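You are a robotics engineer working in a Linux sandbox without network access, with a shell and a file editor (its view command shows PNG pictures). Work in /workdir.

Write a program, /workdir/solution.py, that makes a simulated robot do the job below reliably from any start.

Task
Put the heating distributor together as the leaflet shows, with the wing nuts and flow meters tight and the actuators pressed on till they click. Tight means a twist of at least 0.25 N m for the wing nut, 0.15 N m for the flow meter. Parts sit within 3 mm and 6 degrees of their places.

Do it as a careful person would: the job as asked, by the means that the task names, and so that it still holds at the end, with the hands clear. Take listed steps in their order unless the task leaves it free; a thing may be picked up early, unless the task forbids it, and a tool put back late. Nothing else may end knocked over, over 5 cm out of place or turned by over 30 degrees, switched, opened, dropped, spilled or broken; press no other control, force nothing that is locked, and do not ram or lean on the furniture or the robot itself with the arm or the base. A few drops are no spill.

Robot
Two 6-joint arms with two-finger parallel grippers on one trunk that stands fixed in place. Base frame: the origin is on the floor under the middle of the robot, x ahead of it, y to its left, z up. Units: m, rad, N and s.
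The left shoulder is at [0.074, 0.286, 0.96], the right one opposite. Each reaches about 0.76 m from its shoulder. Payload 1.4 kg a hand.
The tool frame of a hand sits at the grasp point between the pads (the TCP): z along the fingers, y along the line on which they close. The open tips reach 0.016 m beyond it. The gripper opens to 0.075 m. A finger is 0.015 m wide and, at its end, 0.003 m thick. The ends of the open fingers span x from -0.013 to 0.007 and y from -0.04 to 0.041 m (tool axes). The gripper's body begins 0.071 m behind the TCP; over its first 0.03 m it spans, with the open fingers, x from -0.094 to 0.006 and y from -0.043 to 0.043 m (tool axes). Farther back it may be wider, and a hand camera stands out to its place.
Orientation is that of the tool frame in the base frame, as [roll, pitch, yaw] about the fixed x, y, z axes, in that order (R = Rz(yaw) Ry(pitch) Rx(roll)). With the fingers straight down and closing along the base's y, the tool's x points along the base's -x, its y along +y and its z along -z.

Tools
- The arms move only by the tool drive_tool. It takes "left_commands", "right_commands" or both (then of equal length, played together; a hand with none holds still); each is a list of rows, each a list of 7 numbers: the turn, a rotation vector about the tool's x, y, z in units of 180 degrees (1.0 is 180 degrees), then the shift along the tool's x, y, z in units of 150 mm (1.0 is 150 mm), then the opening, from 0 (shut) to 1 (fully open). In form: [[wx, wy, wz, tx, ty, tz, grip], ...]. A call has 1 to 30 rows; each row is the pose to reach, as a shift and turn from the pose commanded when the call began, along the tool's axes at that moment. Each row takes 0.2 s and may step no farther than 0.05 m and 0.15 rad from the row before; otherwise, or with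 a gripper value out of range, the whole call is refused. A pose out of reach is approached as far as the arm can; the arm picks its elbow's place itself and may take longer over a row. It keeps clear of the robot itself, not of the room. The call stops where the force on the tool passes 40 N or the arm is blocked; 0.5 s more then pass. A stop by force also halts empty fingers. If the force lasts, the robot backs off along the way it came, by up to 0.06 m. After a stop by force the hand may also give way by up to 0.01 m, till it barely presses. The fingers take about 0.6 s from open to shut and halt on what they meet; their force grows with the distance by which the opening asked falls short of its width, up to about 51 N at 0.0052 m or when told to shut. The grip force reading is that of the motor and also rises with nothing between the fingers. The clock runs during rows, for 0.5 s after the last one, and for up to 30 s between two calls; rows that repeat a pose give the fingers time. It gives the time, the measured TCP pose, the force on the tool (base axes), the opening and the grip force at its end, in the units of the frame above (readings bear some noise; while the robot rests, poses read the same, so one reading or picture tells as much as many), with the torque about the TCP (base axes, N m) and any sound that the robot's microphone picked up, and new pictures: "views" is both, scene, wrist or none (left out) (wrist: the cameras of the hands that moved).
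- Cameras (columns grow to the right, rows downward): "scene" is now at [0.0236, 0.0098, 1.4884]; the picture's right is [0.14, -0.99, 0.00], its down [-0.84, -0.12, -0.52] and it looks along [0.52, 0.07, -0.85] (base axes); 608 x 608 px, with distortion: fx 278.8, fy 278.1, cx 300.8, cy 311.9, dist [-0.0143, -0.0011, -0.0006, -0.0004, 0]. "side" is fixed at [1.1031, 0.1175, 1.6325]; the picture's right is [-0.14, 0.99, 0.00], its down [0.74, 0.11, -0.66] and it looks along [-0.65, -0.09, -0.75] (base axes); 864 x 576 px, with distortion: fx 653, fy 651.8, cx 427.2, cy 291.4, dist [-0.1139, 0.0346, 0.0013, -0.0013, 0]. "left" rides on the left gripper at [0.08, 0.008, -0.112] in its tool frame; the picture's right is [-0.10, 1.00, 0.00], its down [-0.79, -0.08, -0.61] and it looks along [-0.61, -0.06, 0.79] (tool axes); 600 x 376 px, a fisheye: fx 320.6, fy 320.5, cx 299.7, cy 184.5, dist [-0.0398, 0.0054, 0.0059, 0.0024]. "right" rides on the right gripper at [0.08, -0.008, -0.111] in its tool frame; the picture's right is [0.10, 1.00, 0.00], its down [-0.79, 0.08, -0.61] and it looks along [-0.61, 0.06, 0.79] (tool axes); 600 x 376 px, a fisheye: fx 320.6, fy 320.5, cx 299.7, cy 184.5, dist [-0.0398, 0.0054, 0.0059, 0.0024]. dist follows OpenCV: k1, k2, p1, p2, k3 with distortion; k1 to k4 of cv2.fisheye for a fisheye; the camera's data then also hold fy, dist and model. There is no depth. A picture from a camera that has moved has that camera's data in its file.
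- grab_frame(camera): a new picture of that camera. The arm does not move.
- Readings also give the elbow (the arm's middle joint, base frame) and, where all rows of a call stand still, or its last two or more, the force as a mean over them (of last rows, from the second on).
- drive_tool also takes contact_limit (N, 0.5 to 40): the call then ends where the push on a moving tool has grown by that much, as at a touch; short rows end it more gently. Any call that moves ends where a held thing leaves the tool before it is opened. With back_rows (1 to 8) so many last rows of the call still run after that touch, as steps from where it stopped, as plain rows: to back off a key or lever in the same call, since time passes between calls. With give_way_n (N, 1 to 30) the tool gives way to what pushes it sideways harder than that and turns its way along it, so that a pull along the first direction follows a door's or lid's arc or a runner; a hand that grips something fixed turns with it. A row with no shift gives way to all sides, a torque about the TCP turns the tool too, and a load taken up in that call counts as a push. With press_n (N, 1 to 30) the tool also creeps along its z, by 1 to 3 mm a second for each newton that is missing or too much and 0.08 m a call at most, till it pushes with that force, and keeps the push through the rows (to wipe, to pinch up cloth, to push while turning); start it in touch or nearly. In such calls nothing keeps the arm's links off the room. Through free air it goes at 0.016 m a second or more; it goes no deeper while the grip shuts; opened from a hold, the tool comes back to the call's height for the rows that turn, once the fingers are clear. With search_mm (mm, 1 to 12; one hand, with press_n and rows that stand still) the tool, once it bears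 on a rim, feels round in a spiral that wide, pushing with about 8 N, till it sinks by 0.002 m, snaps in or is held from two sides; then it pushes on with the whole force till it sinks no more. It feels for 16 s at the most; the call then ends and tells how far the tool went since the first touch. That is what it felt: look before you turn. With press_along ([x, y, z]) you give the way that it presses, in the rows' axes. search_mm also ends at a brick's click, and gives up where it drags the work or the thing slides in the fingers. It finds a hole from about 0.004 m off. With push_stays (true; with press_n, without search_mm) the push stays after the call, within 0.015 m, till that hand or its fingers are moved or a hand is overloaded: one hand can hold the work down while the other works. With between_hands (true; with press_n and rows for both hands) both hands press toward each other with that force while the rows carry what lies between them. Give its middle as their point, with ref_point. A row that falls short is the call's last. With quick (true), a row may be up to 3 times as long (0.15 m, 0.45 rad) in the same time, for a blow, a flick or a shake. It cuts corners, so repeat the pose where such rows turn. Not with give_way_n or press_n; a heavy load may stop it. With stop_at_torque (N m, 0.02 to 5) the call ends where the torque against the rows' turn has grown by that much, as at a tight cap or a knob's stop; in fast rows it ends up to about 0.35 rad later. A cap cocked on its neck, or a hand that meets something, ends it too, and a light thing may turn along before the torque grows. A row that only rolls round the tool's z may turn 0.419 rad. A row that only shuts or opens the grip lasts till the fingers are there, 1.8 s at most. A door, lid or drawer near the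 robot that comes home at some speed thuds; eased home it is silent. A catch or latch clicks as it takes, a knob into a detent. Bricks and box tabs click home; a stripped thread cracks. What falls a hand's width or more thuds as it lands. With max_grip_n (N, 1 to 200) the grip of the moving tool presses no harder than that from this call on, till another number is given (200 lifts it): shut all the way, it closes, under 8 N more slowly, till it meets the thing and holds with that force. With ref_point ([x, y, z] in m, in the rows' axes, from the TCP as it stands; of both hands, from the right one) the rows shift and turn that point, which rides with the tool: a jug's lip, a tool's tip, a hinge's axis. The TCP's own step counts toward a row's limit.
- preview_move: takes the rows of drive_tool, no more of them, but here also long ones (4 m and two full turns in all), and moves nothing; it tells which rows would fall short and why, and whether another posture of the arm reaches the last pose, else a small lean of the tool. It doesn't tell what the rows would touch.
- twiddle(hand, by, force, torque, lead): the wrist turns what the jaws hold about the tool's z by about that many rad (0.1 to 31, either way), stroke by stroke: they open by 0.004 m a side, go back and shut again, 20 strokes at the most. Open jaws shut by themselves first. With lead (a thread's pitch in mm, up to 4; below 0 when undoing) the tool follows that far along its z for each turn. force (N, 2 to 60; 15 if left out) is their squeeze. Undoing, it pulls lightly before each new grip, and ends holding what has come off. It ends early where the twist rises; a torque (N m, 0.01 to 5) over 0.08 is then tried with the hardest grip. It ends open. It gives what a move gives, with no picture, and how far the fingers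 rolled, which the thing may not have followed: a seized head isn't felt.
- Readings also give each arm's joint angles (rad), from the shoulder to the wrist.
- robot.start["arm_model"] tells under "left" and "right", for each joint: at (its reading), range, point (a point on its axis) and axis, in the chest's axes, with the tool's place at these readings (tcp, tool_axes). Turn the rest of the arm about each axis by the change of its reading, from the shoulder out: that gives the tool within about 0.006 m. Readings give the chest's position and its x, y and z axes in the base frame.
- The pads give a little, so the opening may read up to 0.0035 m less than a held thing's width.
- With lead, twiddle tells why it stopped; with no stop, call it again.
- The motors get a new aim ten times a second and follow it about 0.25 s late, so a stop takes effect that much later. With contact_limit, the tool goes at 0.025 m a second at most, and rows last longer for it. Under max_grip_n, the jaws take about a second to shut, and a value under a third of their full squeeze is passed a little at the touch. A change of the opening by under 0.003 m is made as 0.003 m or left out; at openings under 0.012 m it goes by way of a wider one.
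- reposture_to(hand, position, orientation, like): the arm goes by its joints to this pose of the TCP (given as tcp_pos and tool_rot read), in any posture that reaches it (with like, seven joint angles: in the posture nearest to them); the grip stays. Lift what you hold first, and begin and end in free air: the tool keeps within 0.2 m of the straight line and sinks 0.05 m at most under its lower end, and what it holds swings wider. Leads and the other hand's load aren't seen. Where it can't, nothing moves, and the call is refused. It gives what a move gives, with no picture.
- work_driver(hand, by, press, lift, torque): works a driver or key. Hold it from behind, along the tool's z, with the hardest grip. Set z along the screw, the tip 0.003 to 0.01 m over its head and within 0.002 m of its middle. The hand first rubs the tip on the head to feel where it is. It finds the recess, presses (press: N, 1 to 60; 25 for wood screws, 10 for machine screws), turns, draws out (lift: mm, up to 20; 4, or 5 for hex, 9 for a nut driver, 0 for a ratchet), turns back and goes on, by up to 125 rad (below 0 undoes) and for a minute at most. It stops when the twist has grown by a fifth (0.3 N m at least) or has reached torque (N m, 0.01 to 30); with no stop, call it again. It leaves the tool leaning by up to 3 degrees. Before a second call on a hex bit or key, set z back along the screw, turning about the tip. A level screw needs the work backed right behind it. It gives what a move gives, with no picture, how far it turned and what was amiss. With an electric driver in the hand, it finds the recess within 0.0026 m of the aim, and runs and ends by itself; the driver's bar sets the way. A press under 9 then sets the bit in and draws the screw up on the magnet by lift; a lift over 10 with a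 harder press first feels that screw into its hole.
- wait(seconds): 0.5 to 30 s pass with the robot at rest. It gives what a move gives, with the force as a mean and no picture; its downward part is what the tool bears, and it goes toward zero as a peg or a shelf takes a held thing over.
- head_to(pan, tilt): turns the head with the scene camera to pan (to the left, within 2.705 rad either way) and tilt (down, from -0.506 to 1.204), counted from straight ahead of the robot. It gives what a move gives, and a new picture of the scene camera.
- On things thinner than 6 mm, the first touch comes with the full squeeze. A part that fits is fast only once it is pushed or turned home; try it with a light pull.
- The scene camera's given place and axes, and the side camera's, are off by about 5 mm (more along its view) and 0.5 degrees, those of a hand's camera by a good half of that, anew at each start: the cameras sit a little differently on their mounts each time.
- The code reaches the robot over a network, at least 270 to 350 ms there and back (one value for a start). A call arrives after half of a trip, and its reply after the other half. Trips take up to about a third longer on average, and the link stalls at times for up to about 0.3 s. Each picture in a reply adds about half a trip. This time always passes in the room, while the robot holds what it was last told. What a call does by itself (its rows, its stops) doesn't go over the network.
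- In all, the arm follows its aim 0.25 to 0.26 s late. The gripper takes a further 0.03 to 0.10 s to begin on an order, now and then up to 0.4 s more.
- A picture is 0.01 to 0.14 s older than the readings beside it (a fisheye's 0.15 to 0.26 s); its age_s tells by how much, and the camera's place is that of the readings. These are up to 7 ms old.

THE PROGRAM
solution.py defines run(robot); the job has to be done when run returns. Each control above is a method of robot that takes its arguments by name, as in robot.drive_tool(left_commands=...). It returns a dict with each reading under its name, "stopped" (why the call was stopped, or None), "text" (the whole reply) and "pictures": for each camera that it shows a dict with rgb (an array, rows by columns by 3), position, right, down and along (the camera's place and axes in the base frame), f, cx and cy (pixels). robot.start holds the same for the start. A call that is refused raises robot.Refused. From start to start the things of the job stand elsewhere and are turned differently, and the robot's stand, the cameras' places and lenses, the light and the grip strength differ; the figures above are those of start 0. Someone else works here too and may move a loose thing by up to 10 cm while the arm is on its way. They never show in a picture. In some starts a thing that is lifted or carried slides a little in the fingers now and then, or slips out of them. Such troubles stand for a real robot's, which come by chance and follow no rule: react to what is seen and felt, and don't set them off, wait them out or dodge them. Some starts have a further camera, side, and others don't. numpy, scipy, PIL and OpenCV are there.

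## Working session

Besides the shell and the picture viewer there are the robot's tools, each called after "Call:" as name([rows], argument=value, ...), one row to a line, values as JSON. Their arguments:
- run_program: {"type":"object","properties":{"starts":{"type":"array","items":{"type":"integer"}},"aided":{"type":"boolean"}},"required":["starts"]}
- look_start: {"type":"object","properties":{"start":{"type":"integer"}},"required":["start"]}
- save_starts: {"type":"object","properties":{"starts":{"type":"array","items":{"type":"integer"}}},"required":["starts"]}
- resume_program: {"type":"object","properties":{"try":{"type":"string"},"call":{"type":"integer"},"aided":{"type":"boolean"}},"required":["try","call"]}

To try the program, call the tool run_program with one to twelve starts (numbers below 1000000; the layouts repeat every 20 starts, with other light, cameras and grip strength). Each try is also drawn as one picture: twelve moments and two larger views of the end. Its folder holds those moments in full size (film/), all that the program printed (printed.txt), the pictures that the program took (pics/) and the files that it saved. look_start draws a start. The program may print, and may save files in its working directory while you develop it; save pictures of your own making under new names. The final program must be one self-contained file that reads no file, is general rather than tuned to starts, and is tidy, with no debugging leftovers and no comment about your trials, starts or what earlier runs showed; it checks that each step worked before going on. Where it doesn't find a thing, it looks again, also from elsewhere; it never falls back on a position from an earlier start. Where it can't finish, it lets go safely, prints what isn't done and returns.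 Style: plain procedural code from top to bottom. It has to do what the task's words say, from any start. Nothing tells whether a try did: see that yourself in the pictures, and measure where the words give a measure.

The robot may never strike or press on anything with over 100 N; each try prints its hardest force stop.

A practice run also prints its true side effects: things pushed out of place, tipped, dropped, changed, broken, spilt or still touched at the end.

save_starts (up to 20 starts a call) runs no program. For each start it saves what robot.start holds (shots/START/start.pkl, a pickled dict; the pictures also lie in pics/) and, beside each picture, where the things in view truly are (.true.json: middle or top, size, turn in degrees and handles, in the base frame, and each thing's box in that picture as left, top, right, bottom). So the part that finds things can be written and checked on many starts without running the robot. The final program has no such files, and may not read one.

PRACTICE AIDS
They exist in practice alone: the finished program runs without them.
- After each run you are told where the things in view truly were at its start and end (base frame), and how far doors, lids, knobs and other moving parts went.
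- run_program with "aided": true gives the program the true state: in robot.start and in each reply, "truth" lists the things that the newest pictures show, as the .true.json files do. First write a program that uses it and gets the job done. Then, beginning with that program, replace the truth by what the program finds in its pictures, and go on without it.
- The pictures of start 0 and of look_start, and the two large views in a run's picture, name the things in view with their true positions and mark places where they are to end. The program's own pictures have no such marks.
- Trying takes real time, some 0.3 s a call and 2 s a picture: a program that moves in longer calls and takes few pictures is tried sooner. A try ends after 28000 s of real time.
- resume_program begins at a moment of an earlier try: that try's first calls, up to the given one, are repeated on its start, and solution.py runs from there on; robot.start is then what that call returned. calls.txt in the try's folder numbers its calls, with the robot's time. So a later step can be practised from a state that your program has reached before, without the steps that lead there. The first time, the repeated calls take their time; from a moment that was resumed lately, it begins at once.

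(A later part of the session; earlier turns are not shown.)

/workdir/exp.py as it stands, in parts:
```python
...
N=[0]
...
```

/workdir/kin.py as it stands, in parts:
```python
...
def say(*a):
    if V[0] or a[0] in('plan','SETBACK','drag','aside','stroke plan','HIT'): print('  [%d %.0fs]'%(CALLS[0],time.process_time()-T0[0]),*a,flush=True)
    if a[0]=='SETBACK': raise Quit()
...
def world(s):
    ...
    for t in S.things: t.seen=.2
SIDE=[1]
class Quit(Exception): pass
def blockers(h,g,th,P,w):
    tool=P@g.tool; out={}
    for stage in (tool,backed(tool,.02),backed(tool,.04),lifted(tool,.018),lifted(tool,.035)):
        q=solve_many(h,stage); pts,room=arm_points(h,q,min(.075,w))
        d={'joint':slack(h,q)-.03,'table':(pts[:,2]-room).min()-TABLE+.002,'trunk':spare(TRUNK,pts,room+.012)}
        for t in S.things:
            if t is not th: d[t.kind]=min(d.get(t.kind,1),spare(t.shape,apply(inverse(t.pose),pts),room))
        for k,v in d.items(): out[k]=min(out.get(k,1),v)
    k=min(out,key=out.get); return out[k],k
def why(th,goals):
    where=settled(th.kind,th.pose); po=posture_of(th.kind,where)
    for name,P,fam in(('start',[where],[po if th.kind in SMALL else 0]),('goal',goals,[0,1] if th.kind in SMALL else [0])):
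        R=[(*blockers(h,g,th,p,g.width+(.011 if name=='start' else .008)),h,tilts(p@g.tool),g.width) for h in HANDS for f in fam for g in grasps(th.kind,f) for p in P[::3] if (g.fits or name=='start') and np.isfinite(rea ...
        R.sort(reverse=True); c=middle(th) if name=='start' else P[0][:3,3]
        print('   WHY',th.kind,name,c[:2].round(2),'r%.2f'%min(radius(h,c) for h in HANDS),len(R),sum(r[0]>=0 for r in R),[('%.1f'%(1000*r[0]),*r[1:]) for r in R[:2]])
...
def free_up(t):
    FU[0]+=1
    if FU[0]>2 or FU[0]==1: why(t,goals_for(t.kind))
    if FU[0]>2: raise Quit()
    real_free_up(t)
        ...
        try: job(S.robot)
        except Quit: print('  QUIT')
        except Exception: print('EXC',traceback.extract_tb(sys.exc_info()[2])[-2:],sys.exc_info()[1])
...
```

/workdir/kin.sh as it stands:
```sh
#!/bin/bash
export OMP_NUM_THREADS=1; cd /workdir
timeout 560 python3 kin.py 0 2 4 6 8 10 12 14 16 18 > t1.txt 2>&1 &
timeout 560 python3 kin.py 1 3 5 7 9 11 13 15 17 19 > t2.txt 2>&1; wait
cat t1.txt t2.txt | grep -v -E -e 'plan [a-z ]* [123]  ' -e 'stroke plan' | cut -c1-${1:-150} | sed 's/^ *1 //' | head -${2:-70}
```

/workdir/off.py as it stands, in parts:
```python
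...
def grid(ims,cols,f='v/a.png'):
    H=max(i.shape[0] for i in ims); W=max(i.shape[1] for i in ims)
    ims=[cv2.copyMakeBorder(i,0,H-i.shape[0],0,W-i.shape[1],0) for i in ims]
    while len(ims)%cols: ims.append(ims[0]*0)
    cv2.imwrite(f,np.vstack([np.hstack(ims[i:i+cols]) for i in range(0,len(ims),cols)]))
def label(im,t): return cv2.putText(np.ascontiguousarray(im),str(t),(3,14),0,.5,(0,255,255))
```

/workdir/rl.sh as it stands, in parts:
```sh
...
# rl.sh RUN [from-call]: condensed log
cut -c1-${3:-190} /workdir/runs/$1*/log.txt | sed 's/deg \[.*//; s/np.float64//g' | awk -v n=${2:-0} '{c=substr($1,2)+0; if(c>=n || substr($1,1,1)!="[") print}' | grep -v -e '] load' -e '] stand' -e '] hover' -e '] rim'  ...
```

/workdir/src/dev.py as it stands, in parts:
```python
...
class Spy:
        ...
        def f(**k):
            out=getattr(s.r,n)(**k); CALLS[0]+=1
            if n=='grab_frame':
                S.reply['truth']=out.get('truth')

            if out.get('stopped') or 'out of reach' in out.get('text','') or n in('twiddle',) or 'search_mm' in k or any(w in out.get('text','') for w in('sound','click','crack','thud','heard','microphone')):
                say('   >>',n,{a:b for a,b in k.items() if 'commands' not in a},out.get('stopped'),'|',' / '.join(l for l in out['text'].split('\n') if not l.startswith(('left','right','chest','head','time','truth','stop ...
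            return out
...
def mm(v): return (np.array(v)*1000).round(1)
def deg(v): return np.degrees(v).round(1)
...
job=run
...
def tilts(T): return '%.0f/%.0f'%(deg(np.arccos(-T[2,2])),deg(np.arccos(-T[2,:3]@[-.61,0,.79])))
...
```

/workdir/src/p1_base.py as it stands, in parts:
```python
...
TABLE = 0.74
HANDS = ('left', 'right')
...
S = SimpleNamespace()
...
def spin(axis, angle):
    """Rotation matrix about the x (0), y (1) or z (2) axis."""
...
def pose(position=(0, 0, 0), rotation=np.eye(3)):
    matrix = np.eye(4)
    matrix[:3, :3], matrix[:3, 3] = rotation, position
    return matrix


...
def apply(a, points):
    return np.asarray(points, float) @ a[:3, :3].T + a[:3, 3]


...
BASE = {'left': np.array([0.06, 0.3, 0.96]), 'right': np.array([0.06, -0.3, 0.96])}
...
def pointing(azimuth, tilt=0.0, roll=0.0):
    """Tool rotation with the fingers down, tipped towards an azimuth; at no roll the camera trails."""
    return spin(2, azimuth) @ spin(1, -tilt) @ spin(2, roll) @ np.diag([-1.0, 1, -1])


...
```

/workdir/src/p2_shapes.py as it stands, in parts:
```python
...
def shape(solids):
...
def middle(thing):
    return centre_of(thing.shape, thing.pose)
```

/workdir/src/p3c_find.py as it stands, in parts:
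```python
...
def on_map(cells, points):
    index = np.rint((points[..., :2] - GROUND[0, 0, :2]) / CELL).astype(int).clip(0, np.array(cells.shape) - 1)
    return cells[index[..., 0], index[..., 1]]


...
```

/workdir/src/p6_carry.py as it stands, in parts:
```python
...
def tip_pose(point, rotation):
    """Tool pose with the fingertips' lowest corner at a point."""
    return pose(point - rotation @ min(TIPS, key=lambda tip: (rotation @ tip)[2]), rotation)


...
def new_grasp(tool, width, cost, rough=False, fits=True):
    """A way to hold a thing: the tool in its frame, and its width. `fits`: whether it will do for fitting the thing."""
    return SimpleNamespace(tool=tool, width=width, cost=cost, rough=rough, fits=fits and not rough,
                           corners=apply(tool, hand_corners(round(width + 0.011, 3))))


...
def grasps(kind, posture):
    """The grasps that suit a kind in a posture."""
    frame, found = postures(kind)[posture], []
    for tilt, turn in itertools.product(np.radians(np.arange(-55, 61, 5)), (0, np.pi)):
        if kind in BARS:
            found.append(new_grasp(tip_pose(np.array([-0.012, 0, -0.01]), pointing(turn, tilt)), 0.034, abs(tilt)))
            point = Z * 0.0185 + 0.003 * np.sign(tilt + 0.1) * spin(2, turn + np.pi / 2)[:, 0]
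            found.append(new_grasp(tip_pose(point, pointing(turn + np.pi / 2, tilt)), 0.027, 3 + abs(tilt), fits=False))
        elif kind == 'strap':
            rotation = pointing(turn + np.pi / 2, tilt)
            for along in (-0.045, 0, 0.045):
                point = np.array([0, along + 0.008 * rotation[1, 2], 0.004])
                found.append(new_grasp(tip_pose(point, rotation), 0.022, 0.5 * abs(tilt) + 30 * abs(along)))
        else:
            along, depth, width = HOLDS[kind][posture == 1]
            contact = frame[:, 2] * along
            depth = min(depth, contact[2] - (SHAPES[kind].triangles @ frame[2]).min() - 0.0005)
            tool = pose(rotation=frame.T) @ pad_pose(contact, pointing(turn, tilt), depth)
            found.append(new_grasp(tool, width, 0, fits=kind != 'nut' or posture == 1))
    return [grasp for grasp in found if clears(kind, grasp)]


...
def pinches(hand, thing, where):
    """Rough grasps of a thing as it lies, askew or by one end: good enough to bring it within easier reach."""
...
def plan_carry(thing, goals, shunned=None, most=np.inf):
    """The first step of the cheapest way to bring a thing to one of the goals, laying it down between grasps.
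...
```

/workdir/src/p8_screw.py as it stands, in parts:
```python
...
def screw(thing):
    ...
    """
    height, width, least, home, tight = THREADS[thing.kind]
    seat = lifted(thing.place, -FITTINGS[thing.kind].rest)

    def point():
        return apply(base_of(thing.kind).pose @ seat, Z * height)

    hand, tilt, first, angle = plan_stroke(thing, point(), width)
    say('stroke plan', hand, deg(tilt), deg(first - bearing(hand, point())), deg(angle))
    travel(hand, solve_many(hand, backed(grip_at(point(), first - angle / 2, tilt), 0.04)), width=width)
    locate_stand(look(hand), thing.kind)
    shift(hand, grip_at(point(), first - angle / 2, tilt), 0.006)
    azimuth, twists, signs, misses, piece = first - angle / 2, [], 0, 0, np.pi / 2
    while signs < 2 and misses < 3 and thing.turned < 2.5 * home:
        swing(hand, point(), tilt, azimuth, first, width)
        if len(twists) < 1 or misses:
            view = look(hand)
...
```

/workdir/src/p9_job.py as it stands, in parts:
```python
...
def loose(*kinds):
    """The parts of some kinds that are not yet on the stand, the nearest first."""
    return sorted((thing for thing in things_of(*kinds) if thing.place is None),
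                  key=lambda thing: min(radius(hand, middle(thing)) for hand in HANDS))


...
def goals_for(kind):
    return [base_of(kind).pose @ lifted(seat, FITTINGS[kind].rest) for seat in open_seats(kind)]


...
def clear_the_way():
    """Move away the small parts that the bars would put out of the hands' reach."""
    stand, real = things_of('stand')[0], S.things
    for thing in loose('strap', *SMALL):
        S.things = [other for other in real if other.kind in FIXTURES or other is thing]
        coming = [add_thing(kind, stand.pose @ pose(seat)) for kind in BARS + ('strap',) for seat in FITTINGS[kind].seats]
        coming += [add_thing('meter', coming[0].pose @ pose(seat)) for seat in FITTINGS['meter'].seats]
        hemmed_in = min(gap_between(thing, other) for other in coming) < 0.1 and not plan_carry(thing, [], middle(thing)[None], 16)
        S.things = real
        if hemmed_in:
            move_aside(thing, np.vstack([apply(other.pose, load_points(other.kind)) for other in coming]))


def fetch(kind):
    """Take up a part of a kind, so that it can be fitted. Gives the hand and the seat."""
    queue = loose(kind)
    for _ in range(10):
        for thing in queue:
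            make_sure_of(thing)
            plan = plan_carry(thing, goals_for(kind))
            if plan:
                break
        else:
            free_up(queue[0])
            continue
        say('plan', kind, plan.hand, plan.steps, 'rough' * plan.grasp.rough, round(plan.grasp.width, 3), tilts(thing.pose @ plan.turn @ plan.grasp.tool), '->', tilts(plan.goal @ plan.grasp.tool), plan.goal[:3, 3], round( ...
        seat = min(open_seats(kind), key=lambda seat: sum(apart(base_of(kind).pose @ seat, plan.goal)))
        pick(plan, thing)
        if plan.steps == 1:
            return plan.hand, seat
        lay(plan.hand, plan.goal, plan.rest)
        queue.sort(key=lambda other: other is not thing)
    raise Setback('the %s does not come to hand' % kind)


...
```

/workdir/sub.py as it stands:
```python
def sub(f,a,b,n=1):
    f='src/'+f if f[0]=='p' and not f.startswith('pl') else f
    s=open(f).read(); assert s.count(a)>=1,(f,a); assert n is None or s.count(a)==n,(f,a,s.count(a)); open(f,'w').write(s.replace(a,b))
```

```bash
cd /workdir; grep -n "def grasps" -A32 src_c7/p6_carry.py | cut -c1-170; grep -h "plan .* bar" runs/0[123]*/log.txt | cut -c1-140 | tail -14; tail -30 t2.txt | grep -v -E -e 'plan [a-z ]* [123]  ' -e 'stroke plan' | cut -c1-150 | head -5; grep -E "layout|QUIT|WHY.* 0 0 " t2.txt | cut -c1-100
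```

```text
32:def grasps(kind):
33-    """Ways to hold a thing: the tool's pose in the thing's frame, the width between the pads, and a cost."""
34-    found = []
35-    for tilt, turn in itertools.product(np.radians(np.arange(-45, 61, 5)), (0, np.pi)):
36-        if 'bar' in kind:
37-            found.append(tip_grasp(np.array([-0.012, 0, -0.01]), pointing(turn, tilt), 0.034, abs(tilt)))
38-            for skew in (-0.25, 0, 0.25):
39-                rotation = pointing(turn + np.pi / 2 + skew, tilt)
40-                point = Z * 0.0185 + 0.003 * np.sign(tilt + 0.1) * spin(2, turn + np.pi / 2 + skew)[0:3, 0]
41-                found.append(tip_grasp(point, rotation, 0.027, 3.5 + 2 * abs(tilt) + 3 * abs(skew)))
42-        elif kind == 'strap':
43-            rotation = pointing(turn + np.pi / 2, tilt)
44-            for along in (-0.045, 0, 0.045):
45-                point = np.array([0, along + 0.008 * rotation[1, 2], 0.004])
46-                found.append(tip_grasp(point, rotation, 0.022, 0.5 * abs(tilt) + 30 * abs(along)))
47-        else:
48-            along, depth, width = {'nut': (0.0145, 0.0075, 0.041), 'meter': (0.026, 0.009, 0.026),
49-                                   'actuator': (0.033, 0.01, 0.04)}[kind]
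50-            found.append(pad_grasp(X * along, pointing(turn, tilt), depth, width, 0, ON_SIDE))
51-            length = SHAPES[kind].high[2]
52-            if tilt >= 0:
53-                point = np.array([length / 2, 0, -0.006]) + 0.003 * pointing(turn + np.pi / 2, tilt)[:, 2] * [1, 1, 0]
54-                found.append(tip_grasp(point, pointing(turn + np.pi / 2, tilt), length, 1.5, ON_SIDE))
55-    return [grasp for grasp in found if spare(SHAPES[kind], apply(grasp.tool, hand_points(clear_width(grasp))[0]),
56-                                              hand_points(clear_width(grasp))[1]) > -0.0015]
57-
58-
59-def clear_width(grasp):
60-    return min(0.075, grasp.width + 0.018)
61-
62-
63-def width_round(thing, tool):
64-    """The opening that fits round a thing which lies askew between the fingers."""
[120 t298] plan blue bar left 2 0 0.034 35.0 [0.295 0.34  0.781]
[124 t308] plan blue bar left 1 0 0.034 30.1 [0.4596 0.2024 0.8078]
[129 t319] plan blue bar left 2 0 0.034 35.0 [0.295 0.34  0.781]
[133 t329] plan blue bar left 2 0 0.034 35.0 [0.295 0.34  0.781]
[150 t370] plan blue bar left 1 0 0.034 0.1 [0.4596 0.2024 0.8078]
[52 t163] plan red bar left 1 0 0.034 35.0 [0.592  0.2292 0.807 ]
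[54 t170] plan red bar left 1 0 0.034 5.0 [0.592  0.2292 0.807 ]
[57 t171] plan red bar left 1 0 0.034 30.0 [0.5686 0.2125 0.807 ]
[57 t172] plan red bar left 1 0 0.034 30.0 [0.5686 0.2125 0.807 ]
[126 t276] plan blue bar left 1 0 0.034 34.8 [0.4599 0.2056 0.8069]
[57 t172] plan red bar left 1 0 0.034 30.0 cam False [0.5686 0.2125 0.807 ] 5.0
[89 t228] plan blue bar left 1 0 0.034 34.7 cam False [0.46   0.2057 0.807 ] 4.6
[57 t172] plan red bar left 1 0 0.034 30.0 cam False [0.5686 0.2125 0.807 ] 5.0
[90 t229] plan blue bar left 1 0 0.034 34.8 cam False [0.4599 0.2055 0.8065] 4.6
  [506 17s] plan meter right 2 rough 0.064 45/83 -> 45/83 [ 0.4277 -0.004   0.7531] 19.6
  [722 24s] plan actuator right 2 rough 0.053 30/68 -> 30/68 [ 0.5727 -0.1131  0.7601] 14.9
  end 767 calls 25 s
layout 19 {}
   WHY red bar start [0.56 0.36] r0.50 6 6 [('30.0', 'trunk', 'left', '35/73', 0.034), ('30.0', 'trunk', 'left', '30/68', 0.034)]
layout 1 {'holder': 0}
   WHY actuator start [ 0.68 -0.33] r0.62 0 0 []
   WHY actuator start [ 0.63 -0.33] r0.57 0 0 []
  QUIT
layout 3 {'holder': 0}
layout 5 {}
layout 7 {}
   WHY red bar goal [0.67 0.12] r0.64 0 0 []
   WHY red bar goal [0.67 0.12] r0.64 0 0 []
  QUIT
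layout 9 {}
   WHY red bar goal [0.6  0.06] r0.59 0 0 []
   WHY red bar goal [0.6  0.06] r0.59 0 0 []
  QUIT
layout 11 {'holder': 0}
   WHY blue bar goal [0.65 0.17] r0.60 0 0 []
   WHY blue bar goal [0.65 0.17] r0.60 0 0 []
  QUIT
layout 13 {'holder': 0}
layout 15 {}
   WHY red bar goal [0.65 0.14] r0.61 0 0 []
   WHY red bar goal [0.65 0.14] r0.61 0 0 []
  QUIT
layout 17 {'holder': 0}
layout 19 {}
   WHY red bar goal [0.64 0.11] r0.62 0 0 []
   WHY red bar goal [0.64 0.11] r0.62 0 0 []
  QUIT
```

```bash
cd /workdir; grep -l "plan .* bar.* 0.027" runs/*/log.txt; grep -h "plan .* bar" runs/0[01]*/log.txt | cut -c1-110 | tail -22; grep -n -i -B1 -A6 "pendul\|swing\|hang" src_c7/p6_carry.py src_c7/p7*.py | cut -c1-190 | head -50
```

```text
runs/015_start5/log.txt
runs/019_start45/log.txt
[43 t132] plan red bar left 2.730059595941347 [ 0.2588  0.     -0.9659] 0.06946325302124023
[43 t132] plan red bar left 1.4281022304578785 [ 0.      0.4226 -0.9063] 0.40331363677978516
[68 t176] plan blue bar left 1.160798608960092 [ 0.      0.6428 -0.766 ] 0.22331643104553223
[45 t139] plan red bar left 1 0 0.034 20.0 [0.4982 0.3539 0.8015]
[72 t184] plan blue bar left 1 0 0.027 39.6 [0.3872 0.3517 0.8027]
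[45 t135] plan red bar left 1 0 0.034 20.0 [0.4976 0.3546 0.8025]
[81 t193] plan blue bar left 1 0 0.027 39.4 [0.3861 0.3573 0.8037]
```

```bash
cd /workdir; sed -n '/plan blue bar/,$p' runs/019_start45/log.txt | cut -c1-175 | sed 's/np.float64//g' | head -42
```

```text
[81 t193] plan blue bar left 1 0 0.027 39.4 [0.3861 0.3573 0.8037]
[84 t205] locate blue bar 0.48 193 [ 5.2 -1.5 -1.6] mm [ 1.7  0.1 -0.5] deg
[87 t209] locate blue bar 0.4 160 [-0.4 -0.4  0. ] mm [ 0.1 -0.1  0.1] deg
[89 t213] at grasp [ 0.5  0.8 -0.6] mm [ 0.1 -0.2  0. ] deg
[90 t215] closed 0.0271 57.0 ([-3.5, -2.5, -0.9], [0.13, -0.07, -0.02])
[92 t217] load 0.36 143 [ 0.4 -1.2 -0. ] mm [0.1 2.5 0.1] deg [ 0.2  0.2  0.3  2.5 10.2  2. ]
[95 t226] load 0.51 199 [ 0.4  1.3 -1.3] mm [-0.  -3.6 -0.3] deg [0.2 0.1 0.2 2.7 8.  1.7]
[95 t226] stand 0.92 54 [3.4 0.9 1.5] mm [ 0.4 -0.7 -0.4] deg [ 1.7  2.8  2.2 12.  12.3 16. ]
[95 t226] hover [ -0.7   0.3 -16.6] mm [0.6 3.7 0. ] deg [('blue return bar', [0.389, 0.379, 0.848], -91.0, 2)]
[100 t234] load 0.49 193 [ 0.1 -0.3  0. ] mm [0.1 0.1 0. ] deg [0.2 0.1 0.2 2.4 8.3 1.7]
[100 t234] stand 0.66 167 [ 0.4 -1.4 -0.8] mm [0.4 0.5 0.5] deg [0.2 0.4 0.3 4.3 2.6 4.4]
[100 t234] hover [ 0.8 -1.8 -0.4] mm [1.1 0.7 0.8] deg [('blue return bar', [0.388, 0.38, 0.832], -91.0, 2)]
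[104 t242] LEFT 1.3 ([-1.4, -1.3, -0.2], [0.09, 0.12, 0.15])
[105 t242] load 0.49 194 [ 0.3  0.3 -0.1] mm [-0.1  0.2 -0.1] deg [0.2 0.1 0.2 2.3 7.7 1.7]
[105 t242] stand 0.57 176 [-1.4 -0.2 -0. ] mm [-0.1 -0.5  0.1] deg [0.1 0.4 0.2 2.7 2.  2.7]
[105 t242] down [ -0.9 -53.6  64.2] [('blue return bar', [0.386, 0.378, 0.805], -90.0, 4)] [('distributor stand', [0.44, 0.36, 0.793], -90.0, 0)]
[109 t248] stand 0.58 438 [-1.  -0.7 -1.6] mm [-0.5  0.3 -0.3] deg [0.1 0.3 0.1 1.7 1.2 1.6]
[109 t248] placed [('blue return bar', [0.385, 0.378, 0.804], -90.0, 0)]
[109 t248] checkpoint bars
[109 t248] plan strap left 1 0.0 0.022 0.3 [0.4407 0.2495 0.8078]
[111 t255] locate strap 0.61 65 [-2.6  3.  -1.7] mm [-0.1 -0.  -1.4] deg
[114 t259] locate strap 0.61 65 [1. 1. 0.] mm [0.1 0.  0.2] deg
[116 t262] at grasp [ 0.  -0.1 -1.4] mm [-0.6 -0.2  0.1] deg
[117 t264] closed 0.0214 57.2 ([1.0, -1.7, 0.2], [0.07, -0.02, 0.03])
[119 t266] load 0.63 43 [ 0.1 -1.   1.3] mm [ 0.1 -1.4 -0.4] deg [ 3.   0.2  1.4 10.  29.2  5. ]
[121 t273] load 0.61 37 [ 0.1  1.  -0. ] mm [-0.1  0.2  0.3] deg [ 1.   0.2  1.2 10.  30.5  5.6]
[121 t273] stand 0.71 453 [ 0.8 -0.4  0.6] mm [-0.6 -0.3 -0.1] deg [0.3 0.2 0.3 1.9 2.7 1.3]
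[121 t273] hover [  3.5  -1.4 -12.1] mm [-0.7 -0.8  0.4] deg [('clamp strap', [0.46, 0.556, 0.747], 105.0, 0), ('clamp strap', [0.444, 0.256, 0.868], 90.0, 2)]
[124 t277] load 0.6 36 [ 0.   0.  -0.9] mm [ 0.  -0.6  0.1] deg [ 3.   0.2  1.3 10.  29.6  5.2]
[124 t277] stand 0.73 455 [ 0.4 -0.   0.2] mm [ 0.1 -0.  -0.1] deg [0.3 0.1 0.3 1.9 2.4 1.3]
[124 t277] hover [ 0.5 -0.4 -0.1] mm [ 0.3  0.6 -0.3] deg [('clamp strap', [0.46, 0.556, 0.747], 105.0, 0), ('clamp strap', [0.447, 0.255, 0.856], 90.0, 2)]
[130 t289] LEFT 22.7 ([5.6, 0.4, 15.3], [0.03, 0.11, 0.04])
[131 t289] load 0.53 33 [-0.   0.3  0.9] mm [-0.   0.3 -0.1] deg [ 3.   0.2  1.3 10.  31.1  5.5]
[131 t289] stand 0.74 431 [ 0.8 -0.3 -1.2] mm [-0.2 -0.2  0. ] deg [0.3 0.1 0.3 1.7 2.5 1.2]
[131 t289] down [105.1  -1.4  90.8] [('clamp strap', [0.46, 0.556, 0.747], 105.0, 0), ('clamp strap', [0.444, 0.255, 0.844], 90.0, 2)] [('distributor stand', [0.44, 0.36, 0.79
[135 t295] stand 0.73 526 [0.1 0.8 0.8] mm [ 0.3 -0.   0.2] deg [0.3 0.2 0.3 2.2 2.3 1.2]
[135 t295] placed [('clamp strap', [0.46, 0.556, 0.747], 105.0, 0), ('clamp strap', [0.445, 0.256, 0.843], 94.0, 17)]
[135 t295] checkpoint strap
```

```bash
cd /workdir; python3 - <<'E'
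from sub import sub
sub('p6_carry.py',"""            point = Z * 0.0185 + 0.003 * np.sign(tilt + 0.1) * spin(2, turn + np.pi / 2)[:, 0]
            found.append(new_grasp(tip_pose(point, pointing(turn + np.pi / 2, tilt)), 0.027, 3 + abs(tilt), fits=False))
        elif kind == 'strap':
            rotation = pointing(turn + np.pi / 2, tilt)
            for along in (-0.045, 0, 0.045):
                point = np.array([0, along + 0.008 * rotation[1, 2], 0.004])
                found.append(new_grasp(tip_pose(point, rotation), 0.022, 0.5 * abs(tilt) + 30 * abs(along)))
""","""            for skew in (0, 0.25, -0.25, 0.5, -0.5):
                point = Z * 0.0185 + 0.003 * np.sign(tilt + 0.1) * spin(2, turn + np.pi / 2 + skew)[:, 0]
                tool = tip_pose(point, pointing(turn + np.pi / 2 + skew, tilt))
                found.append(new_grasp(tool, 0.027, 4 + 2 * abs(tilt) + 8 * abs(skew)))
        elif kind == 'strap':
            for along, lean in itertools.product((-0.045, 0, 0.045), (0, 0.15, -0.15, 0.3, -0.3, 0.45, -0.45)):
                rotation = pointing(turn + np.pi / 2, tilt)
                tool = tip_pose(np.array([0, along + 0.008 * rotation[1, 2], -0.0095 + 0.007 * abs(lean)]), rotation)
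                cost = 0.5 * abs(tilt) + 30 * abs(along) + 8 * abs(lean) + 40 * lean ** 2
                found.append(new_grasp(pose(0.0135 * Z, spin(1, lean)) @ tool, 0.022, cost))
""")
sub('kin.py',"""    if FU[0]>2 or FU[0]==1: why(t,goals_for(t.kind))
    if FU[0]>2: raise Quit()""","""    if FU[0]==1: why(t,goals_for(t.kind))
    if FU[0]>3: raise Quit()""")
sub('p9_job.py',"round(plan.grasp.width, 3), tilts","round(plan.grasp.width, 3), mm(plan.grasp.tool[:3, 3]).round(), deg(np.arcsin(plan.grasp.tool[2, 1])) * (kind == 'strap'), tilts")
E
./kin.sh 200 70; grep -h "plan .* bar" t1.txt t2.txt | grep -c 0.027; grep -h "plan strap" t1.txt t2.txt | grep -v -E "\] -?0.0 "
```

```text
layout 0 {}
  end 795 calls 27 s
layout 2 {}
   WHY nut start [ 0.63 -0.02] r0.63 0 0 []
   WHY nut goal [0.56 0.1 ] r0.54 76 64 [('6.9', 'stand', 'right', '60/98', 0.016), ('6.9', 'stand', 'right', '60/98', 0.016)]
  [217 16s] aside actuator right True [ 0.5931 -0.1173  0.7601]
  [233 18s] aside actuator right True [ 0.5837 -0.26    0.7601]
  [248 20s] drag nut right 36.0 [-52. -30.   0.]
  end 805 calls 40 s
layout 4 {}
  [462 22s] plan meter right 2 rough 0.049 [-3.  5. 37.] -0.0 50/88 -> 50/88 [ 0.4277 -0.004   0.7531] 24.3
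  [549 27s] plan meter left 2 rough 0.027 [8. 6. 3.] 0.0 45/83 -> 45/83 [0.34   0.188  0.7531] 28.6
  end 887 calls 35 s
layout 6 {'holder': 0}
  [506 19s] plan meter right 2 rough 0.045 [ 2.  6. 22.] -0.0 40/78 -> 40/78 [0.4277 0.036  0.7531] 24.8
  end 746 calls 25 s
layout 8 {}
  [62 14s] SETBACK no clear way for the left arm
  QUIT
  end 62 calls 14 s
layout 10 {}
  [0 6s] aside actuator left True [ 0.5427 -0.0731  0.7601]
   WHY nut start [ 0.71 -0.1 ] r0.68 0 0 []
   WHY nut goal [0.49 0.14] r0.46 180 168 [('6.9', 'stand', 'left', '5/43', 0.016), ('6.9', 'stand', 'left', '5/43', 0.016)]
  [203 16s] drag nut right 54.0 [-52. -30.   0.]
  [213 17s] aside meter left False [ 0.356  -0.1123  0.7531]
  [233 19s] drag nut right 36.0 [-58.  -15.5   0. ]
  [242 21s] plan nut right 3 rough 0.02 [ 4.  8. 10.] 0.0 20/58 -> 20/58 [0.3492 0.0653 0.7483] 21.8
  end 728 calls 32 s
layout 12 {}
  [89 14s] plan nut left 3 rough 0.02 [ 2.  9. 10.] 0.0 5/43 -> 5/43 [0.3453 0.2908 0.7483] 20.1
  [616 30s] plan actuator right 2 rough 0.057 [-4.  9. 26.] 0.0 10/28 -> 10/28 [ 0.3531 -0.1227  0.7601] 17.7
  end 732 calls 36 s
layout 14 {'holder': 0}
  end 762 calls 21 s
layout 16 {}
   WHY nut start [ 0.76 -0.22] r0.71 2 0 [('-23.1', 'actuator', 'right', '60/98', 0.041), ('-23.9', 'actuator', 'right', '55/93', 0.041)]
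   WHY nut goal [0.63 0.03] r0.63 26 26 [('6.9', 'stand', 'left', '55/93', 0.016), ('6.9', 'stand', 'left', '55/93', 0.016)]
  [262 9s] drag nut right 54.0 [-52. -30.   0.]
  end 876 calls 25 s
layout 18 {'holder': 0}
  [491 12s] plan meter left 2 rough 0.026 [-0.  5. 38.] -0.0 50/88 -> 50/88 [0.446  0.3123 0.7531] 18.7
  end 853 calls 18 s
layout 1 {'holder': 0}
   WHY actuator start [ 0.68 -0.33] r0.62 0 0 []
   WHY actuator goal [ 0.57 -0.04] r0.57 137 18 [('6.0', 'actuator', 'right', '45/83', 0.04), ('6.0', 'actuator', 'right', '40/78', 0.04)]
  [639 31s] drag actuator right 36.0 [-25.4  43.9   0. ]
  [649 36s] drag actuator right 30.0 [-23.3 -40.4   0. ]
  [658 42s] drag actuator right 24.0 [-25.4  43.9   0. ]
  QUIT
  end 667 calls 48 s
layout 3 {'holder': 0}
  [507 18s] plan meter right 2 rough 0.06 [ 8.  5. 28.] 0.0 50/88 -> 50/88 [ 0.384  -0.1277  0.7531] 22.0
  [690 24s] plan actuator right 2 rough 0.04 [ 0.  4. 48.] -0.0 55/93 -> 55/93 [ 0.6062 -0.06    0.7601] 15.0
  end 736 calls 26 s
layout 5 {}
  [74 21s] plan nut left 3 rough 0.04 [ 1.  9. 11.] 0.0 5/33 -> 5/33 [0.2853 0.3308 0.7483] 21.1
  [513 42s] plan meter right 2 rough 0.064 [-0.  9. 32.] -0.0 5/33 -> 5/33 [ 0.4877 -0.004   0.7531] 21.0
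  end 732 calls 51 s
layout 7 {}
   WHY nut start [ 0.8  -0.21] r0.74 0 0 []
   WHY nut goal [0.64 0.  ] r0.65 24 24 [('6.9', 'stand', 'left', '50/88', 0.016), ('6.9', 'stand', 'left', '55/93', 0.016)]
  [221 16s] SETBACK there is no way to take the nut
  QUIT
  end 221 calls 16 s
layout 9 {}
  [0 8s] aside meter left True [0.324  0.2477 0.7531]
  [744 31s] plan actuator right 2 rough 0.052 [-7.  6. 26.] -0.0 40/78 -> 40/78 [ 0.3927 -0.0869  0.7601] 17.3
  end 792 calls 32 s
layout 11 {'holder': 0}
19
  [56 13s] plan strap left 1  0.022 [ 5.  3. 23.] 25.8 32/61 -> 32/61 [0.667  0.156  0.8135] 22.0
  [71 10s] plan strap left 1  0.022 [ 1.  1. 22.] 8.6 31/68 -> 31/68 [0.599  0.1408 0.8135] 8.7
  [55 14s] plan strap left 1  0.022 [ 3. -2. 23.] -17.2 30/64 -> 30/64 [0.44   0.465  0.8135] 16.0
  [54 11s] plan strap left 1  0.022 [-1. -3. 22.] 8.6 22/58 -> 22/58 [0.54   0.165  0.8135] 6.7
```

```bash
cd /workdir; sed -n '/layout 11/,$p' t2.txt | grep -v -E -e 'plan [a-z ]* [123]  ' -e 'stroke plan' | cut -c1-170; sed -n '/layout 8/,/end/p' t1.txt | cut -c1-170; grep -h "stroke plan" t1.txt t2.txt | awk '{print $6"/"$8}' | sort | uniq -c | sort -k1 -n -r | awk '{printf "%s:%s ",$2,$1}'
```

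```text
layout 11 {'holder': 0}
  [234 12s] plan nut right 3 rough 0.037 [ 1.  9. 14.] -0.0 5/43 -> 5/43 [ 0.5553 -0.1892  0.7483] 25.4
  [734 23s] plan actuator right 2 rough 0.052 [-7.  6. 26.] -0.0 45/83 -> 45/83 [0.4431 0.0827 0.7601] 23.6
  end 781 calls 25 s
layout 13 {'holder': 0}
  end 755 calls 28 s
layout 15 {}
   WHY blue bar start [0.61 0.51] r0.59 8 0 [('-4.4', 'rest', 'left', '48/79', 0.027), ('-5.2', 'rest', 'left', '44/75', 0.027)]
   WHY blue bar goal [0.54 0.17] r0.50 72 70 [('30.0', 'trunk', 'right', '60/98', 0.027), ('30.0', 'trunk', 'left', '60/98', 0.027)]
  [18 5s] SETBACK there is no way to take the blue bar
  QUIT
  end 18 calls 5 s
layout 17 {'holder': 0}
  [0 6s] aside nut right False [ 0.3977 -0.0987  0.742 ]
  [506 19s] plan meter right 2 rough 0.064 [ 7.  6. 32.] 0.0 45/83 -> 45/83 [ 0.4277 -0.004   0.7531] 19.6
  [722 26s] plan actuator right 2 rough 0.053 [ 5.  7. 26.] 0.0 30/68 -> 30/68 [ 0.5727 -0.1131  0.7601] 14.9
  end 767 calls 27 s
layout 19 {}
  [468 14s] plan meter right 2 rough 0.064 [-7.  6. 32.] -0.0 40/78 -> 40/78 [0.446  0.0877 0.7531] 20.6
   WHY meter start [0.72 0.05] r0.71 0 0 []
   WHY meter goal [0.64 0.06] r0.63 67 22 [('14.1', 'blue bar', 'right', '55/93', 0.026), ('14.1', 'blue bar', 'right', '55/93', 0.026)]
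  [575 16s] SETBACK there is no way to take the meter
  QUIT
  end 575 calls 16 s
layout 8 {}
  [0 8s] plan red bar left 1  0.027 [-2. -4. 34.] 0.0 45/83 -> 45/83 [ 0.6268 -0.0148  0.807 ] 17.9
  [18 8s] plan blue bar left 1  0.034 [-15.   0.   7.] 0.0 30/68 -> 30/68 [ 0.5172 -0.0052  0.807 ] 6.5
  [36 9s] plan strap left 1  0.022 [ 0. -1. 21.] 0.0 30/68 -> 30/68 [0.5812 0.0946 0.8135] 6.4
  [54 13s] plan strap left 2  0.022 [ -0. -47.  19.] 0.0 50/88 -> 50/88 [0.43 0.02 0.74] 13.0
  [62 14s] SETBACK no clear way for the left arm
  QUIT
  end 62 calls 14 s
8.0/180.0:9 16.0/180.0:8 0.0/180.0:8 52.0/140.0:4 46.0/100.0:4 24.0/160.0:4 16.0/160.0:4 52.0/90.0:3 46.0/90.0:3 46.0/140.0:3 40.0/140.0:3 32.0/150.0:3 64.0/90.0:2 52.0/85.0:2 46.0/70.0:2 40.0/150.0:2 64.0/100.0:1 58.0/140.0:1 52.0/75.0:1 52.0/50.0:1 52.0/100.0:1 46.0/65.0:1 40.0/95.0:1 40.0/90.0:1 40.0/75.0:1 40.0/105.0:1 40.0/100.0:1 32.0/90.0:1 32.0/30.0:1 32.0/105.0:1 24.0/150.0:1 16.0/70.0:1 16.0/170.0:1 16.0/150.0:1 16.0/140.0:1 16.0/130.0:1 16.0/110.0:1 
```

```bash
cd /workdir; python3 - <<'E'
from sub import sub
sub('kin.py',"SIDE=[1]\n","""SIDE=[1]
COL=[(150,190,220),(160,160,160),(40,170,200),(30,30,200),(200,90,30),(250,250,250),(190,190,190),(110,160,210),(230,220,200),(60,60,60)]
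def top(title='',extra=(),k=600):
    im=np.full((int(.75*k),int(1.3*k),3),40,np.uint8); px=lambda p:np.stack([(.8-p[...,1])*k,(.9-p[...,0])*k],-1)
    g=np.stack(np.meshgrid(.8-np.arange(im.shape[1])/k,.9-np.arange(im.shape[0])/k)[::-1],-1); im[on_map(S.table,g)>0]=(90,120,140)
    tris=[(tri[:,2].mean(),px(tri),t.kind) for t in S.things for tri in apply(t.pose,t.shape.triangles)]+[(tri[:,2].mean(),px(tri),'') for f,P in extra for tri in apply(P,f.triangles)]
    for z,p,kd in sorted(tris,key=lambda e:e[0]):
        c=np.array({'red bar':COL[3],'blue bar':COL[4],'meter':(80,80,255),'actuator':COL[5],'nut':(0,255,0),'strap':COL[1],'':COL[9]}.get(kd,COL[7]))*min(1,.75+4*(z-TABLE))
        cv2.fillConvexPoly(im,(p*8).astype(np.int32),c.tolist(),cv2.LINE_AA,3)
    for h in HANDS:
        for r in(.5,.7): cv2.circle(im,tuple(px(BASE[h]).astype(int)),int(r*k),(0,200,200))
    return label(im,title)
""")
sub('kin.py',"        except Quit: print('  QUIT')","        except Quit: print('  QUIT'); cv2.imwrite(f'v/k{s}.png',top(s))")
sub('p8_screw.py',"say('stroke plan', hand,","say('stroke plan', thing.kind, hand,")
sub('p9_job.py',"middle(thing)[None], 16)","middle(thing)[None], 11)")
E
export OMP_NUM_THREADS=1; python3 kin.py 1 7 > t1.txt & python3 kin.py 8 15 19 > t2.txt; wait; python3 -c "
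from off import *
grid([cv2.imread(f'v/k{s}.png')[:420,60:760] for s in (1,7,8,15,19)],2)"
```

```text
(no output)
```

View /workdir/v/a.png

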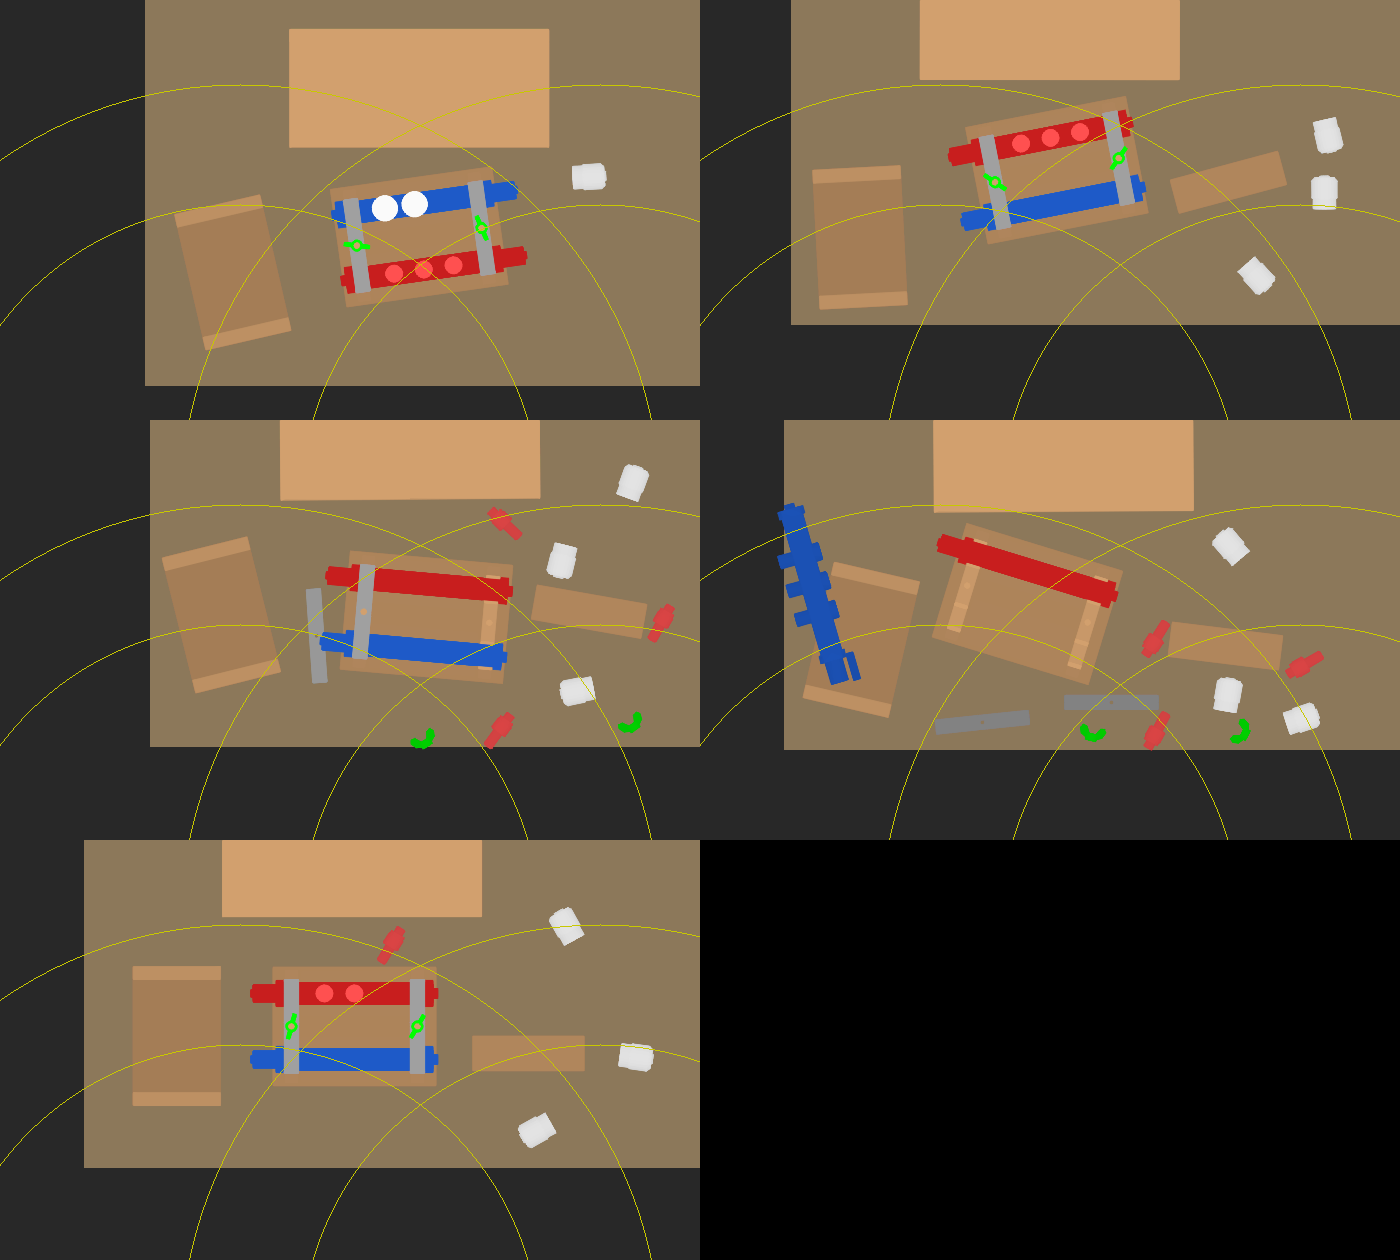

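```bash
cd /workdir; sed -n '/layout 7/,$p' t1.txt | grep -v -E -e 'plan [a-z ]* [123]  ' -e 'stroke plan' | cut -c1-170; cat > kd.py <<'E'
import sys; sys.argv=['x']; __name__='k'
exec(open('kin.py').read())
def upto(s):
    global begin
    world(s); b=begin; begin=lambda r:None; o=sys.stdout; sys.stdout=open('/dev/null','w')
    try: job(S.robot)
    except Quit: pass
    finally: sys.stdout=o; begin=b
E
cat > z1.py <<'E'
exec(open('kd.py').read())
upto(1); t=loose('actuator')[0]; cs=cheapest_steps; N=[0]
def cheapest_steps(*a):
    u,c=cs(*a); N[0]+=1
    if N[0]%25==0 or not np.isfinite(c): print(N[0],c,[(int(a),int(b)) for a,b in u])
    return u,c
print([len(pinches(h,t,t.pose)) for h in HANDS],len(grasps('actuator',0)),len(grasps('actuator',1)))
print(plan_carry(t,goals_for('actuator')))
E
python3 z1.py | cut -c1-200
```

```text
layout 7 {}
  [0 6s] aside meter right True [ 0.488  -0.26    0.7531]
  [15 7s] aside actuator right True [ 0.5537 -0.34    0.7601]
   WHY nut start [ 0.8  -0.21] r0.74 0 0 []
   WHY nut goal [0.64 0.  ] r0.65 24 24 [('6.9', 'stand', 'left', '50/88', 0.016), ('6.9', 'stand', 'left', '55/93', 0.016)]
  [252 16s] drag nut right 60.0 [-52.  30.   0.]
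  [262 17s] drag nut right 48.0 [-58.  -15.5   0. ]
  [712 24s] SETBACK there is no room to turn the meter
  QUIT
  end 712 calls 24 s
[0, 12] 48 48
1 inf [(0, 0), (0, 0)]
2 inf [(0, 0), (0, 0)]
25 17.68173599243164 [(195, 0), (195, 2777), (102, 2777), (102, 5)]
50 17.74618911743164 [(193, 0), (193, 717), (102, 717), (102, 5)]
75 17.771961212158203 [(193, 0), (193, 749), (6, 749), (6, 20)]
100 17.819473266601562 [(202, 0), (202, 1591), (102, 1591), (102, 5)]
125 17.88382339477539 [(195, 0), (195, 569), (102, 569), (102, 5)]
150 17.950069427490234 [(193, 0), (193, 941), (102, 941), (102, 5)]
None
```

```bash
cd /workdir; cat > z1.py <<'E'
exec(open('kd.py').read())
upto(1); t=loose('actuator')[0]; rf=room_for; import collections; C=collections.Counter()
def room_for(h,g,th,P,w):
    r=rf(h,g,th,P,w); b=blockers(h,g,th,P,w); C[h,g.rough,tilts(P@g.tool),round(w,3),b[1],'ok' if r>=.008 else 'tight' if r>=0 else 'no']+=1; return r
plan_carry(t,goals_for('actuator'))
for k,v in C.most_common(14): print(v,k)
E
python3 z1.py | cut -c1-200
```

```text
205 ('right', False, '40/4', 0.051, 'table', 'no')
203 ('right', False, '40/4', 0.058, 'table', 'no')
199 ('right', False, '35/4', 0.058, 'table', 'ok')
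122 ('right', True, '14/40', np.float64(0.058), 'table', 'ok')
116 ('right', False, '30/8', 0.058, 'table', 'ok')
94 ('right', True, '15/45', np.float64(0.058), 'table', 'ok')
80 ('right', True, '17/49', np.float64(0.058), 'table', 'ok')
56 ('right', True, '30/68', np.float64(0.07), 'table', 'ok')
51 ('right', True, '55/93', np.float64(0.07), 'table', 'ok')
50 ('right', True, '45/83', np.float64(0.07), 'table', 'ok')
37 ('right', True, '25/63', np.float64(0.07), 'table', 'ok')
30 ('right', True, '50/88', np.float64(0.07), 'table', 'ok')
26 ('right', False, '40/4', 0.058, 'strap', 'no')
26 ('right', True, '24/59', np.float64(0.058), 'table', 'ok')
```

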